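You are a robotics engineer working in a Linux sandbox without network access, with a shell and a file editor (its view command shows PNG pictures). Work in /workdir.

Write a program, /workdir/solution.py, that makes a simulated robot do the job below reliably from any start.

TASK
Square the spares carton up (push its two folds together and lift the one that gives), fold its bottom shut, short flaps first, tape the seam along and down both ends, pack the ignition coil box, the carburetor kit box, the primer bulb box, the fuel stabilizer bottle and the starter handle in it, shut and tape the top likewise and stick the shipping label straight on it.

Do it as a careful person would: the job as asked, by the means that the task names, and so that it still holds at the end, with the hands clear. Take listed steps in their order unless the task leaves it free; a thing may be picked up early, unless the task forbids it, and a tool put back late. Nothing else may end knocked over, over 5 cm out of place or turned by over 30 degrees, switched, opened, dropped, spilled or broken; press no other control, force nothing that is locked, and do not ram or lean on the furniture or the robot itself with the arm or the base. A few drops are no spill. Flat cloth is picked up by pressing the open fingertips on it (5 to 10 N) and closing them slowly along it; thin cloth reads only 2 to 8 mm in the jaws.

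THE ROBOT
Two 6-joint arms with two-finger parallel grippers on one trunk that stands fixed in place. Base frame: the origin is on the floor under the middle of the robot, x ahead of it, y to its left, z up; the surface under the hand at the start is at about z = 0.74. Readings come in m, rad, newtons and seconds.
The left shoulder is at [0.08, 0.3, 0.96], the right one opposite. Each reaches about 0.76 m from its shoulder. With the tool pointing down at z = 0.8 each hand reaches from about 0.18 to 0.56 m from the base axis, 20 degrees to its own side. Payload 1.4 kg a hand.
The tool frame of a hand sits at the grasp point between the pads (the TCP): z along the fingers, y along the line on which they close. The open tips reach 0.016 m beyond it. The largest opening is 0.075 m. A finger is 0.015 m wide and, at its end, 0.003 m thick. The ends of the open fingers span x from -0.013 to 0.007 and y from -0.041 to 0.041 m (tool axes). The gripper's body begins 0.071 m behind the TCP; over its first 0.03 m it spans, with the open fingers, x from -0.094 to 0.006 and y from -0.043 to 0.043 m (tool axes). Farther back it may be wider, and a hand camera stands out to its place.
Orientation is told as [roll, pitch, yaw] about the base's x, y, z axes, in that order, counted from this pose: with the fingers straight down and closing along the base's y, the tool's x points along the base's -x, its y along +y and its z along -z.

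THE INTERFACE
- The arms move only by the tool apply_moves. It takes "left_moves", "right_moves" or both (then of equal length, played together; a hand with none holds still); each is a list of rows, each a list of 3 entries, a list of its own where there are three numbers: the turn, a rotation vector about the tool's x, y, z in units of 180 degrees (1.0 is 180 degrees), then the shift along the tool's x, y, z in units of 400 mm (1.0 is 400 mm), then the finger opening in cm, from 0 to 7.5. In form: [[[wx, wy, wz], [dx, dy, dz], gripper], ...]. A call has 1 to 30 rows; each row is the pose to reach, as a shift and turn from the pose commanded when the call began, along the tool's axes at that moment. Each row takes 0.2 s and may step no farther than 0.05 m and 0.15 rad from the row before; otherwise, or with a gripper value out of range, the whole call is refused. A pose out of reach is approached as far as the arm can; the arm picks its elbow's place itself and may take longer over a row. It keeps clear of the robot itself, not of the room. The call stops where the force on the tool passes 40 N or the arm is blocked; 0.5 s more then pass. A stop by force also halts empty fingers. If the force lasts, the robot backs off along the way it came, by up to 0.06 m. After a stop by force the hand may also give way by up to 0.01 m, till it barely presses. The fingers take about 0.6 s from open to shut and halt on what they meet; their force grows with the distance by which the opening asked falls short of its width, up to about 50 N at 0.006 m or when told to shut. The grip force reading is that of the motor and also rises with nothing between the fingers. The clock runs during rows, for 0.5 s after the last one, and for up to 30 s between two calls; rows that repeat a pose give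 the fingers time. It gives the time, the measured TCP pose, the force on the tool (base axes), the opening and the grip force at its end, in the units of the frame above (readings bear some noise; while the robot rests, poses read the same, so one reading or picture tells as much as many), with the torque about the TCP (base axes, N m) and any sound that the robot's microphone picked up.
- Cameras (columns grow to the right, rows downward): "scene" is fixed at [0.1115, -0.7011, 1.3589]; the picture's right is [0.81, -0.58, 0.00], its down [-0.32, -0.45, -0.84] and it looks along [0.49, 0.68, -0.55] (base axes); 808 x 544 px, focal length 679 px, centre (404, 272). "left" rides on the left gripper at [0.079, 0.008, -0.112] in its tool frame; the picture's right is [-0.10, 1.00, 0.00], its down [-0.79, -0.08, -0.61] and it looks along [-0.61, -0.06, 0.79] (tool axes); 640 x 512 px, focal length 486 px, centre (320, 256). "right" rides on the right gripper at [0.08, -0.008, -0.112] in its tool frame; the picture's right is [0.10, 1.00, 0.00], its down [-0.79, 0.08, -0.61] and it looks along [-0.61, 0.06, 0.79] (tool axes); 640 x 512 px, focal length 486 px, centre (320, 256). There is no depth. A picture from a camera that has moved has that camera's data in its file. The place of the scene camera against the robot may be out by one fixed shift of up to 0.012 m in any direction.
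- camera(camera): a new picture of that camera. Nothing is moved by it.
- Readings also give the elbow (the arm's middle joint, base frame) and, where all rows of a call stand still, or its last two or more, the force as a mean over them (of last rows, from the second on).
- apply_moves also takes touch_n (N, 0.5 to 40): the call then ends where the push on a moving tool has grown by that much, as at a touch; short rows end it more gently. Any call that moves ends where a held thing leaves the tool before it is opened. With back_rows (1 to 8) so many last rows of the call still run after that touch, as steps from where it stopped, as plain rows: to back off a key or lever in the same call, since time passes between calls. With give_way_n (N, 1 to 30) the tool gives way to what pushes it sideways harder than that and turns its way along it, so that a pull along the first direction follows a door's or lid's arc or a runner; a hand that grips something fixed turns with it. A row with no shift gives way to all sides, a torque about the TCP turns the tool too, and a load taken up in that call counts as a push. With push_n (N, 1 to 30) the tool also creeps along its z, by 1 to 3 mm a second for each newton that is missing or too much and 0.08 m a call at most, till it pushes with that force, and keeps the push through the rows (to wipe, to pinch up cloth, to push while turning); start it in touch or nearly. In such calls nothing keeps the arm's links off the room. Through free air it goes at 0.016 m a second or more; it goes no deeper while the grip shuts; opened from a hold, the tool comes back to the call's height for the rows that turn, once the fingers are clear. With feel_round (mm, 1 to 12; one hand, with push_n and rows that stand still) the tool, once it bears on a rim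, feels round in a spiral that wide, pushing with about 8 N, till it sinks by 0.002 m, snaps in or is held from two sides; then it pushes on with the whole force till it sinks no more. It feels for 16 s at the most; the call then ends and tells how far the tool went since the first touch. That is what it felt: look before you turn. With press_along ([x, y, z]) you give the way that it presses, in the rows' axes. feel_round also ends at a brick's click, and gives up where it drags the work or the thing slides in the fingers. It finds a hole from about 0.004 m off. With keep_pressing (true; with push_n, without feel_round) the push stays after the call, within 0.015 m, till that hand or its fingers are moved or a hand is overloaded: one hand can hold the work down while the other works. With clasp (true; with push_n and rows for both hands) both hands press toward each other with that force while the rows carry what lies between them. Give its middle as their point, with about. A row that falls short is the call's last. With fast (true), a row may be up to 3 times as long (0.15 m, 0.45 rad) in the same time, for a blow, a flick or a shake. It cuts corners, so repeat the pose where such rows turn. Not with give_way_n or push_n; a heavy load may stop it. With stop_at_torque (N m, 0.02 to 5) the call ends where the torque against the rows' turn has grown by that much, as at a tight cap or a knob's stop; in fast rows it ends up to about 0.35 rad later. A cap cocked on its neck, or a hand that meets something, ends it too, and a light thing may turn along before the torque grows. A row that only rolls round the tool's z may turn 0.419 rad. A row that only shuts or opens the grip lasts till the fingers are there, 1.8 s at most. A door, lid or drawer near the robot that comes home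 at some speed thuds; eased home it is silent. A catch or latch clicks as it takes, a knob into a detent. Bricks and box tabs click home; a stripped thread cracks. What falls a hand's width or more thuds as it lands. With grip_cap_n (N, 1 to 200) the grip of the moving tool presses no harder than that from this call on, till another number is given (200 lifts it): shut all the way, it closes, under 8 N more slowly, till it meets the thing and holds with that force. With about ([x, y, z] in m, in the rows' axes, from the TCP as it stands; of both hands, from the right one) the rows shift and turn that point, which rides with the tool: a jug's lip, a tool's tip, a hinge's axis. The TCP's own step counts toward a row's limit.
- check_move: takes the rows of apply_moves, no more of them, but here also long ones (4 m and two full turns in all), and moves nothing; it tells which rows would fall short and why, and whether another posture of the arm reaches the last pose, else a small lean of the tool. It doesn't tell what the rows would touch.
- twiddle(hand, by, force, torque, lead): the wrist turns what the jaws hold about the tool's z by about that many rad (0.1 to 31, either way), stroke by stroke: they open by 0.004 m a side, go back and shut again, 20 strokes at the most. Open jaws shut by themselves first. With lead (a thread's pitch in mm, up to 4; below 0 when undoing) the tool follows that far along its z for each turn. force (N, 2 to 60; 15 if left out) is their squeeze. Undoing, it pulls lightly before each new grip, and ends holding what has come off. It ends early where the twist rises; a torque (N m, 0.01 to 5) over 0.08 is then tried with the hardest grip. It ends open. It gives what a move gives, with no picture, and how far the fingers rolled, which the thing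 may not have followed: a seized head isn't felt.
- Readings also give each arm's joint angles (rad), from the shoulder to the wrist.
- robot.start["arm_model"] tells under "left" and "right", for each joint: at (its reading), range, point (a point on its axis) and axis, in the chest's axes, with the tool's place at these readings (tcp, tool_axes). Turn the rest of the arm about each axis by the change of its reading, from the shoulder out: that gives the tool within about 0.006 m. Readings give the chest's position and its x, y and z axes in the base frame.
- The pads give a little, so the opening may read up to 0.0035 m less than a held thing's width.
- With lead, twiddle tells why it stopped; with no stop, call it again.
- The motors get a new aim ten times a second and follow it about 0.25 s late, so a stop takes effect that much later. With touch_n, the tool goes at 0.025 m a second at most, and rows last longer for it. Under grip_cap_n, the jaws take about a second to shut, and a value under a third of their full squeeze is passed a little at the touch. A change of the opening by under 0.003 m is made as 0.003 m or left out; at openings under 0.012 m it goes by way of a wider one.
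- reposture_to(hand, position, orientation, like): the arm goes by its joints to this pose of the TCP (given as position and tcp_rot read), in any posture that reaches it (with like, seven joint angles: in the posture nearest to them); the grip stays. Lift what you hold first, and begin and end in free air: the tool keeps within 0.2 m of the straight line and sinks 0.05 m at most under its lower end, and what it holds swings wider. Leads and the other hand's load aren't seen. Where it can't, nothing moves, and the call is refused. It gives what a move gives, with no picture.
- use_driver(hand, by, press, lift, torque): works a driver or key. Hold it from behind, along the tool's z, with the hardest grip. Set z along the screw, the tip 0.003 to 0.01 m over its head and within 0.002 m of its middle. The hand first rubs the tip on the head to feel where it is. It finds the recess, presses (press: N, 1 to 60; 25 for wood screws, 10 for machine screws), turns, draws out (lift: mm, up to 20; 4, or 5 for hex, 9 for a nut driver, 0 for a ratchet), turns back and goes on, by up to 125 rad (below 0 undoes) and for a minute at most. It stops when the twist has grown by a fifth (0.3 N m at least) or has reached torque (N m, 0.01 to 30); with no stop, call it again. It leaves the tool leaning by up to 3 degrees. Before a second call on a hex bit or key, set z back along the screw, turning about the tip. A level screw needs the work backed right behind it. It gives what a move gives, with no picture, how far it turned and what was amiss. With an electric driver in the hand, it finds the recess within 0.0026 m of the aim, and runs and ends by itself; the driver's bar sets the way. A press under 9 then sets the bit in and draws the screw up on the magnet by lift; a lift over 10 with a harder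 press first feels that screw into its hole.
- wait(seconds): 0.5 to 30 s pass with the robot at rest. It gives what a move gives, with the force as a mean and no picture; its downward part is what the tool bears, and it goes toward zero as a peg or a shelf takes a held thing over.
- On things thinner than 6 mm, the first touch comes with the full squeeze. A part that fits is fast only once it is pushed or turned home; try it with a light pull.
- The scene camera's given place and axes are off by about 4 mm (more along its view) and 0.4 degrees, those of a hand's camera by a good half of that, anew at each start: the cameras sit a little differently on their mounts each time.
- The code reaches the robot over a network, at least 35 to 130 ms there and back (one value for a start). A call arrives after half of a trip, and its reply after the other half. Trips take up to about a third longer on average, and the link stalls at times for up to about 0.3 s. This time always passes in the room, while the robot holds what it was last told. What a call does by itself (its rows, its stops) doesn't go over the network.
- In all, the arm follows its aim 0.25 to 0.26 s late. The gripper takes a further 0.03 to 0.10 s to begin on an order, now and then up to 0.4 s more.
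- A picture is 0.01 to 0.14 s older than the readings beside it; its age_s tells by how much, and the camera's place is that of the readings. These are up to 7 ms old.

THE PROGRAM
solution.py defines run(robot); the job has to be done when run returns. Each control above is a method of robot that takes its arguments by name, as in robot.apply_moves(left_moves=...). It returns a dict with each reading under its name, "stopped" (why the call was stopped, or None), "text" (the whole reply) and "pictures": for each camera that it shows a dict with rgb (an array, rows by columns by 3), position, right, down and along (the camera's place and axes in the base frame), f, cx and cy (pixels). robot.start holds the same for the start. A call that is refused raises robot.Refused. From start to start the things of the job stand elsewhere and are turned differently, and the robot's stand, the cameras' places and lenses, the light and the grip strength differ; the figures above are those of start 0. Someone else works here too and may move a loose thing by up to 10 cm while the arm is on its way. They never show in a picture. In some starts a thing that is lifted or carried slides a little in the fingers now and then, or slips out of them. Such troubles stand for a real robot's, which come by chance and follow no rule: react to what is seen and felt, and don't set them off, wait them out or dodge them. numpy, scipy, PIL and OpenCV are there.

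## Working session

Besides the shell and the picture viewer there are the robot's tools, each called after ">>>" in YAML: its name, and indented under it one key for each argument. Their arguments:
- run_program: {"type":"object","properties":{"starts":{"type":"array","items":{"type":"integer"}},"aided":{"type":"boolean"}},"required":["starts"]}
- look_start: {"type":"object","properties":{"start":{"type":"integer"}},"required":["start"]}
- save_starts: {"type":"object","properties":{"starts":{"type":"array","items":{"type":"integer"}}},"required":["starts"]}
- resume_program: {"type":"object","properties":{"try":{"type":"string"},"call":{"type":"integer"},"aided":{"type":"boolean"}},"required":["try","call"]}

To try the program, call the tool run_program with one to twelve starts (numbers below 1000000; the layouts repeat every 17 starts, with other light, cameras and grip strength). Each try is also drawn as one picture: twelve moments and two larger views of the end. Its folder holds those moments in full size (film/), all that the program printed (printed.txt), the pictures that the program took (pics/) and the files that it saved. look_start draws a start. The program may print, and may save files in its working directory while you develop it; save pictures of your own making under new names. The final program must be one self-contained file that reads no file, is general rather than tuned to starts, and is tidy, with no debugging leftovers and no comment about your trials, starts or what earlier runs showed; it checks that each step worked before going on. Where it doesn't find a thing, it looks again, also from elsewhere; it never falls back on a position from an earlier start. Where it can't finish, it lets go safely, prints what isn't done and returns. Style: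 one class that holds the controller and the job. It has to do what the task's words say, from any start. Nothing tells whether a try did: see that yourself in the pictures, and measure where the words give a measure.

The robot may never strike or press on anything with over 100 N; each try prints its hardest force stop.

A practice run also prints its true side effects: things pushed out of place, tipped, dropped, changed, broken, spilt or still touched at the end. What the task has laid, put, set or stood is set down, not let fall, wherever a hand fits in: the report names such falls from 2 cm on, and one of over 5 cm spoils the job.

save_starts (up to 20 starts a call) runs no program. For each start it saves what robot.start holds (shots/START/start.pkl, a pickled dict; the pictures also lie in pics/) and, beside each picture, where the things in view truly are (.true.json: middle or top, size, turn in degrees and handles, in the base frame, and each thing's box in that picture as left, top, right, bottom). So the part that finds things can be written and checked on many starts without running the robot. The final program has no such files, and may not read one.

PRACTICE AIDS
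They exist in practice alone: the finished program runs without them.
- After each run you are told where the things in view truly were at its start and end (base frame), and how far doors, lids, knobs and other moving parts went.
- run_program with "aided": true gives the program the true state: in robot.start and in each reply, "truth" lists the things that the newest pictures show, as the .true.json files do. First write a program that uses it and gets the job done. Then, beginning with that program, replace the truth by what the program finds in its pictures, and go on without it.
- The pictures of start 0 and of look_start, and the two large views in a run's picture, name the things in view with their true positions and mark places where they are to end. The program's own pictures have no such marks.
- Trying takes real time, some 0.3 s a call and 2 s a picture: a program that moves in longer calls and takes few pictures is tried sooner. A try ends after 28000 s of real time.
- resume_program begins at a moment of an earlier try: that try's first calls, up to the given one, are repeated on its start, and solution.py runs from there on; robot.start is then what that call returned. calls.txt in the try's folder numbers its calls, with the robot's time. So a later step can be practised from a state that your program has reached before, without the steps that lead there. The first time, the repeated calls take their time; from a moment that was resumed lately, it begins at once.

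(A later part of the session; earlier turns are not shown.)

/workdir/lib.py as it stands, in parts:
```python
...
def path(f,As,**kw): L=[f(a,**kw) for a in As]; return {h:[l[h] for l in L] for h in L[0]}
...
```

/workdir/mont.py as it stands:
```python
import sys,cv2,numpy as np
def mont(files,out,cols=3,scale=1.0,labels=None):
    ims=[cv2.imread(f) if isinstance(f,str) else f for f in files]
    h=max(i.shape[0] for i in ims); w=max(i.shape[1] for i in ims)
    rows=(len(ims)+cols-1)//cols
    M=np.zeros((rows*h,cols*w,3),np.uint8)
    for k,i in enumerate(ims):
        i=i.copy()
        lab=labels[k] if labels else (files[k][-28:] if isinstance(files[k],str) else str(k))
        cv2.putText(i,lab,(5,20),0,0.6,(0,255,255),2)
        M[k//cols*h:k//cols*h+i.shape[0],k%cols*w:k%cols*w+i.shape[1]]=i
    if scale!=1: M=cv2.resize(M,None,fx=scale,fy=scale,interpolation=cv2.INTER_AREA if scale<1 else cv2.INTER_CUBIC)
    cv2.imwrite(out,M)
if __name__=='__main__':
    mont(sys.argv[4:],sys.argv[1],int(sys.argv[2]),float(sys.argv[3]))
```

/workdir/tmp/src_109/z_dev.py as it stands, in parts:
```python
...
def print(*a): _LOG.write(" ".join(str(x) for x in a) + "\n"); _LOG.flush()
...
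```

```bash
cd /workdir; for s in 110 112 121; do echo == $s; cat runs/109_start$s/printed.txt; done
```

```text
== 110
== 112
Trouble: the tape gun has slipped out of the right hand
Trouble: the tape gun has slipped out of the right hand
Trouble: the tape gun has slipped out of the right hand
Trouble: the tape gun has slipped out of the right hand
Trouble: stopped in row 15 (left hand): the arm was blocked (hand on something outside); the commanded pose is now the measured one
== 121
Trouble: stopped in row 15 (left hand): the arm was blocked (hand on something outside); the commanded pose is now the measured one
```

View /workdir/runs/109_start110/film.png

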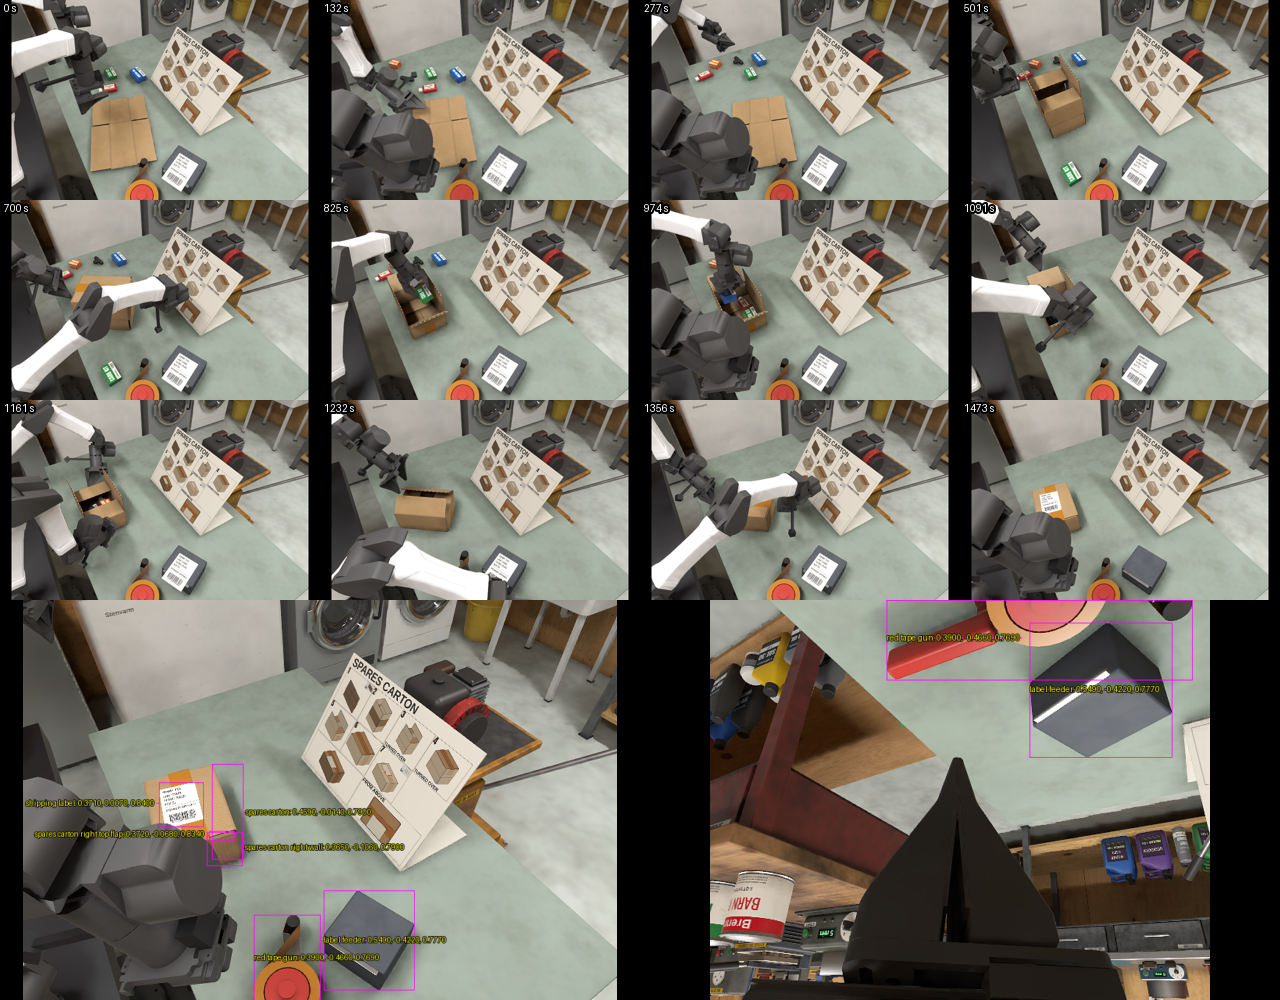

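```bash
cd /workdir; ls runs/109_start110/pics | wc -l; ls runs/109_start110/pics | tail -30; tail -20 runs/109_start110/calls.txt | cut -c1-200; python3 -c "
import cv2
print(cv2.imread('runs/109_start110/film.png').shape, cv2.imread('runs/109_start110/film/11_1473s.png').shape)"
```

```text
444
832_left.json
832_left.png
833_right.json
833_right.png
838_left.json
838_left.png
840_right.json
840_right.png
841_scene.json
841_scene.png
845_right.json
845_right.png
855_left.json
855_left.png
857_scene.json
857_scene.png
858_left.json
858_left.png
859_right.json
859_right.png
875_left.json
875_left.png
877_right.json
877_right.png
878_scene.json
878_scene.png
880_left.json
880_left.png
882_right.json
882_right.png
829 1418.8 s apply_moves
830 1421.9 s apply_moves
831 1424.9 s apply_moves
832 1431.5 s apply_moves
833 1438.1 s apply_moves
834 1444.7 s apply_moves
835 1449.7 s apply_moves
836 1450.7 s apply_moves
837 1452.8 s apply_moves
838 1452.9 s camera
839 1455.8 s apply_moves
840 1455.9 s camera
841 1456.0 s camera
842 1459.1 s apply_moves
843 1459.2 s camera
844 1463.2 s apply_moves
845 1463.3 s camera
846 1468.4 s apply_moves
847 1470.0 s apply_moves
848 1472.8 s apply_moves
(1000, 1280, 3) (400, 640, 3)
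```

```bash
cd /workdir; cat > p70.py <<'EOF'
import sys,glob,cv2,numpy as np
from mont import mont
run=sys.argv[1]
ds=sorted(glob.glob(f'runs/{run}_start*'),key=lambda d:int(d.split('start')[1]))
ims=[];lab=[]
for d in ds:
    f=sorted(glob.glob(d+'/film/11_*.png'))[0]
    ims.append(cv2.imread(f)); lab.append(d.split('start')[1])
mont(ims,'v/a.png',3,0.8,lab)
EOF
python3 p70.py 109
```

```text
(no output)
```

View /workdir/v/a.png

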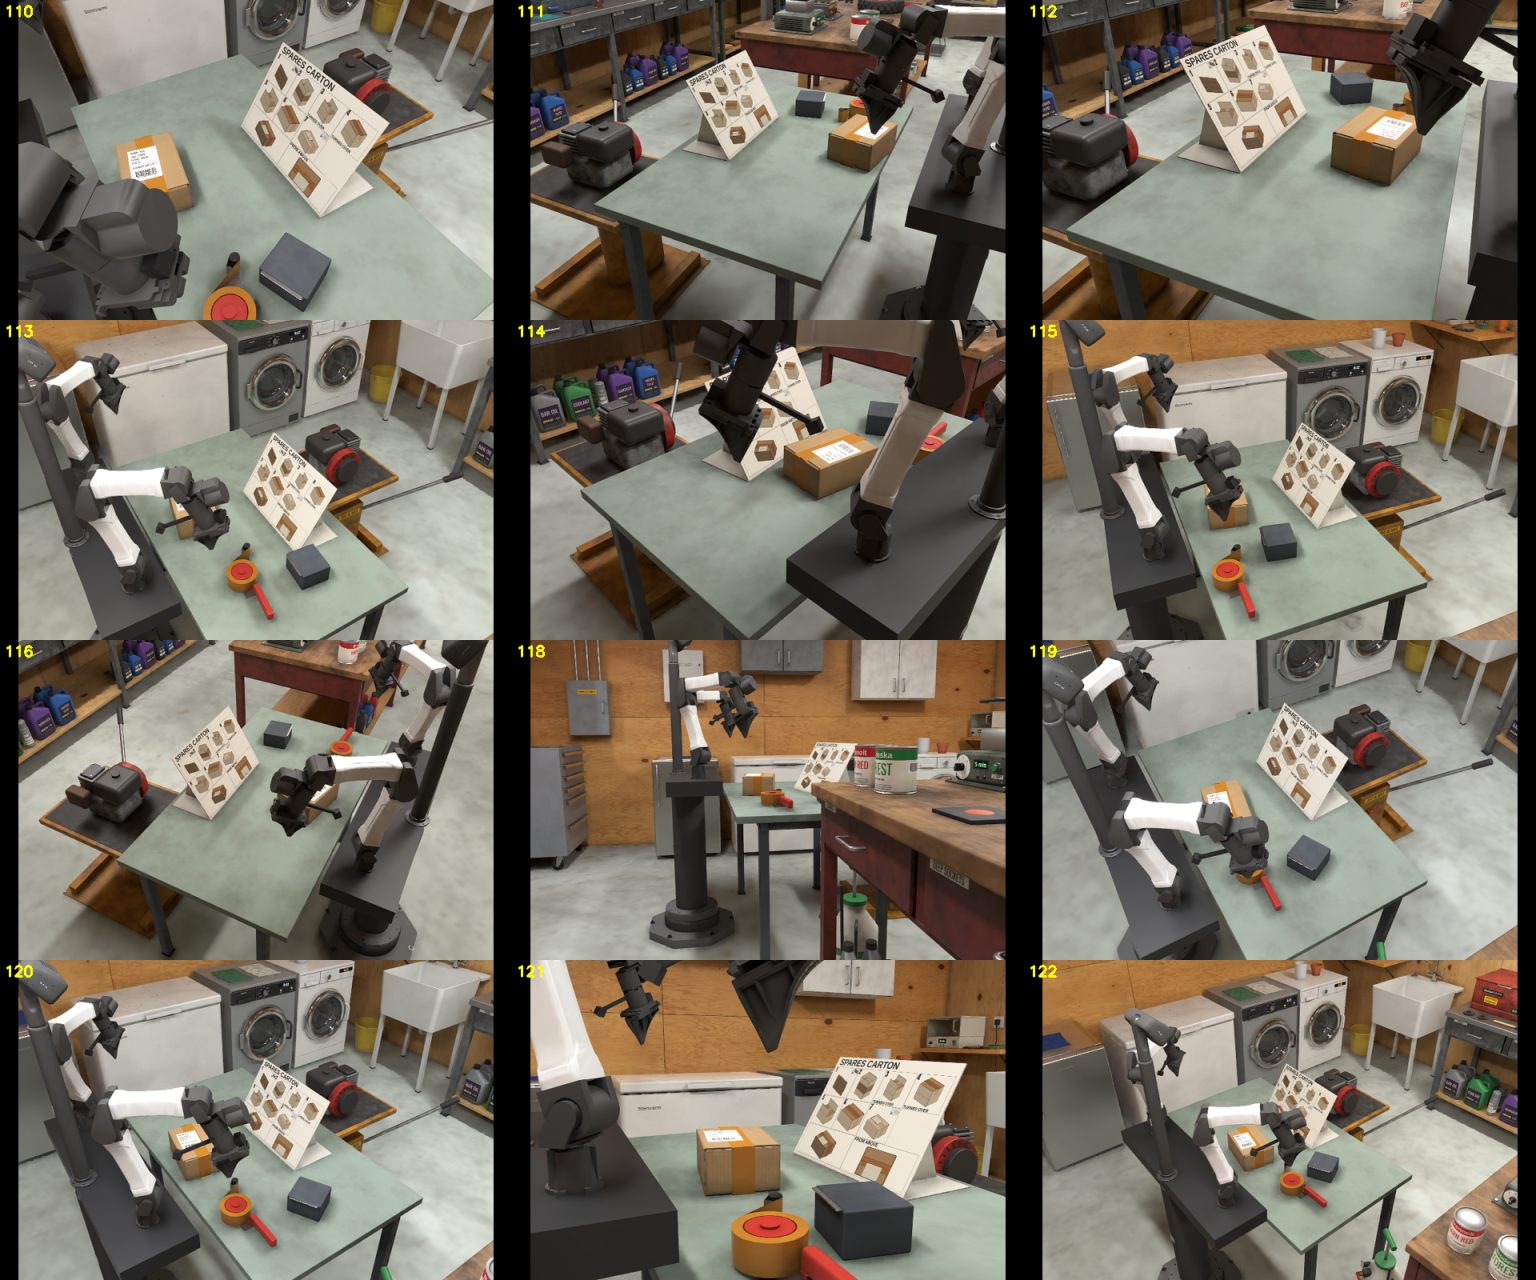

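```bash
cd /workdir; cat > p71.py <<'EOF'
import sys,glob,cv2,numpy as np,re,os
from mont import mont
run=sys.argv[1]
ds=sorted(glob.glob(f'runs/{run}_start*'),key=lambda d:int(d.split('start')[1]))
ims=[];lab=[]
for d in ds:
    fs=sorted(glob.glob(d+'/pics/*.png'),key=lambda f:int(os.path.basename(f).split('_')[0]))
    f=fs[-int(sys.argv[2])]
    ims.append(cv2.resize(cv2.imread(f),(640,512))); lab.append(d.split('start')[1]+' '+os.path.basename(f))
mont(ims,'v/a.png',4,0.65,lab)
EOF
python3 p71.py 109 2; grep -n "def check_label" -A32 solution.py; grep -n "def tape_is_whole" -A40 solution.py
```

```text
2347:    def check_label(self):
2348-        """Looks whether the label lies straight on the top."""
2349-        self.see_carton()
2350-        guess = self.label_spot(self.carton, self.pinch)
2351-        pictures = [picture for h in HANDS for picture in self.view(h, guess.origin, 0.3, facing=UP)]
2352-        change, share, _ = fit(lambda trial: [(moved([(ZERO, *LABEL_BOX[1:])], **vars(shifted(guess, trial))), "white")],
2353-                               ZERO, POSE_SPREAD, pictures, FAR, FURNITURE)
2354-        if share < 0.5 or abs(change[2]) > 8:
2355-            raise RuntimeError("the label doesn't lie straight on the carton")
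2356-
2357-    # ------------------------------------------------------------ the whole job
2358-
2359-    def open_top(self):
2360-        self.stand(TOP, self.across)
2361-        self.splay(TOP, SHORT, -80)
2362-
2363-    def let_go(self):
2364-        """Takes the hands off what they touch, and sets down what they hold where it came from."""
2365-        self.move({h: [(*self.pose(h), None, ZERO)] for h in HANDS}, speed=0.05, strict=False)
2366-        for h in HANDS:
2367-            self.back_off(h)
2368-        for h, hand in self.hand.items():
2369-            if hand.load in WARES:
2370-                self.put(h, self.homes[hand.load])
2371-
2372-    def recover(self):
2373-        """Lets go, and looks at the carton and for what has fallen. What fell over the carton and isn't beside it lies in it."""
2374-        self.let_go()
2375-        if self.across:
2376-            self.see_carton()
2377-        if self.astray:
2378-            name, h = self.astray
2379-            try:
2062:    def tape_is_whole(self, end):
2063-        """Whether the tape shows all along its way, and so holds the flaps down."""
2064-        pictures = self.see_carton()
2065-        shut = self.match("carton", altered(bent(self.carton, end, range(4), 90), taped={*self.carton.taped, end}), pictures)[0]
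2066-        far, _, near = tape_way(shut)
2067-        for h, (spot, normal) in (("right", far[1:]), ("left", near[::2])):
2068-            pictures += self.view(h, spot, 0.3, facing=normal, above=19)
2069-        whole = all(self.tape_shows(shut, pictures))
2070-        if whole or self.carton.flaps[end, LONG].min() > 75:
2071-            self.carton = shut
2072-        return whole
2073-
2074-    def tape_shows(self, carton, pictures):
2075-        """For each stretch of the upper end's seam that is in sight, whether it has the tape's deeper colour."""
2076-        (top, along), (far, _, near) = seam(carton), tape_way(carton)
2077-        cells = [(spot - down * UP, normal) for spot, normal in (far[1:], near[::2]) for down in (0.005, 0.022)]
2078-        cells += [(top + x * along, UP) for x in np.linspace(-0.096, 0.096, 11)]
2079-        depths = [tape_depth(pictures, *cell, np.cross(UP, along), self.obstacles("carton")) for cell in cells]
2080-        return [depth > 0.1 for depth in depths if not np.isnan(depth)]
2081-
2082-    def roll_tape(self, end):
2083-        """Rolls the tape on from end to end and cuts it, while the left hand holds the flaps and the carton.
2084-
2085-        The roller goes round the edges without pressing, or it would shoot over them. The tape is heard to rip off
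2086-        the roll while it is being laid, and to snap when it is cut."""
2087-        self.stand(end, self.slanted)
2088-        self.park("left")
2089-        self.take_gun()
2090-        self.hold_flaps(end)
2091-        (top, along), (far, over, near) = seam(self.carton), tape_way(self.carton)
2092-        across, aside = np.cross(UP, along), GUN_SAG + (0, 0, 0.006, -0.006)[self.runs % 4]
2093-        shift = aside * across - 0.004 * UP
2094-
2095-        def at(spot, normal, gap=0.0, force=0.0, drag=0.0, lean=None):
2096-            p, R = gun_pose(GUN_GRASP, self.carton, spot, normal, gap, lean)
2097-            return p + shift, R, 0, drag * np.cross(across, normal) - force * normal
2098-
2099-        def backed(way, **options):
2100-            self.move({"right": way, "left": [(None, None, None, -14 * UP - 0.7 * w[3] * vec(1, 1, 0)) for w in way]},
2101-                      strict=False, **options)
2102-
```

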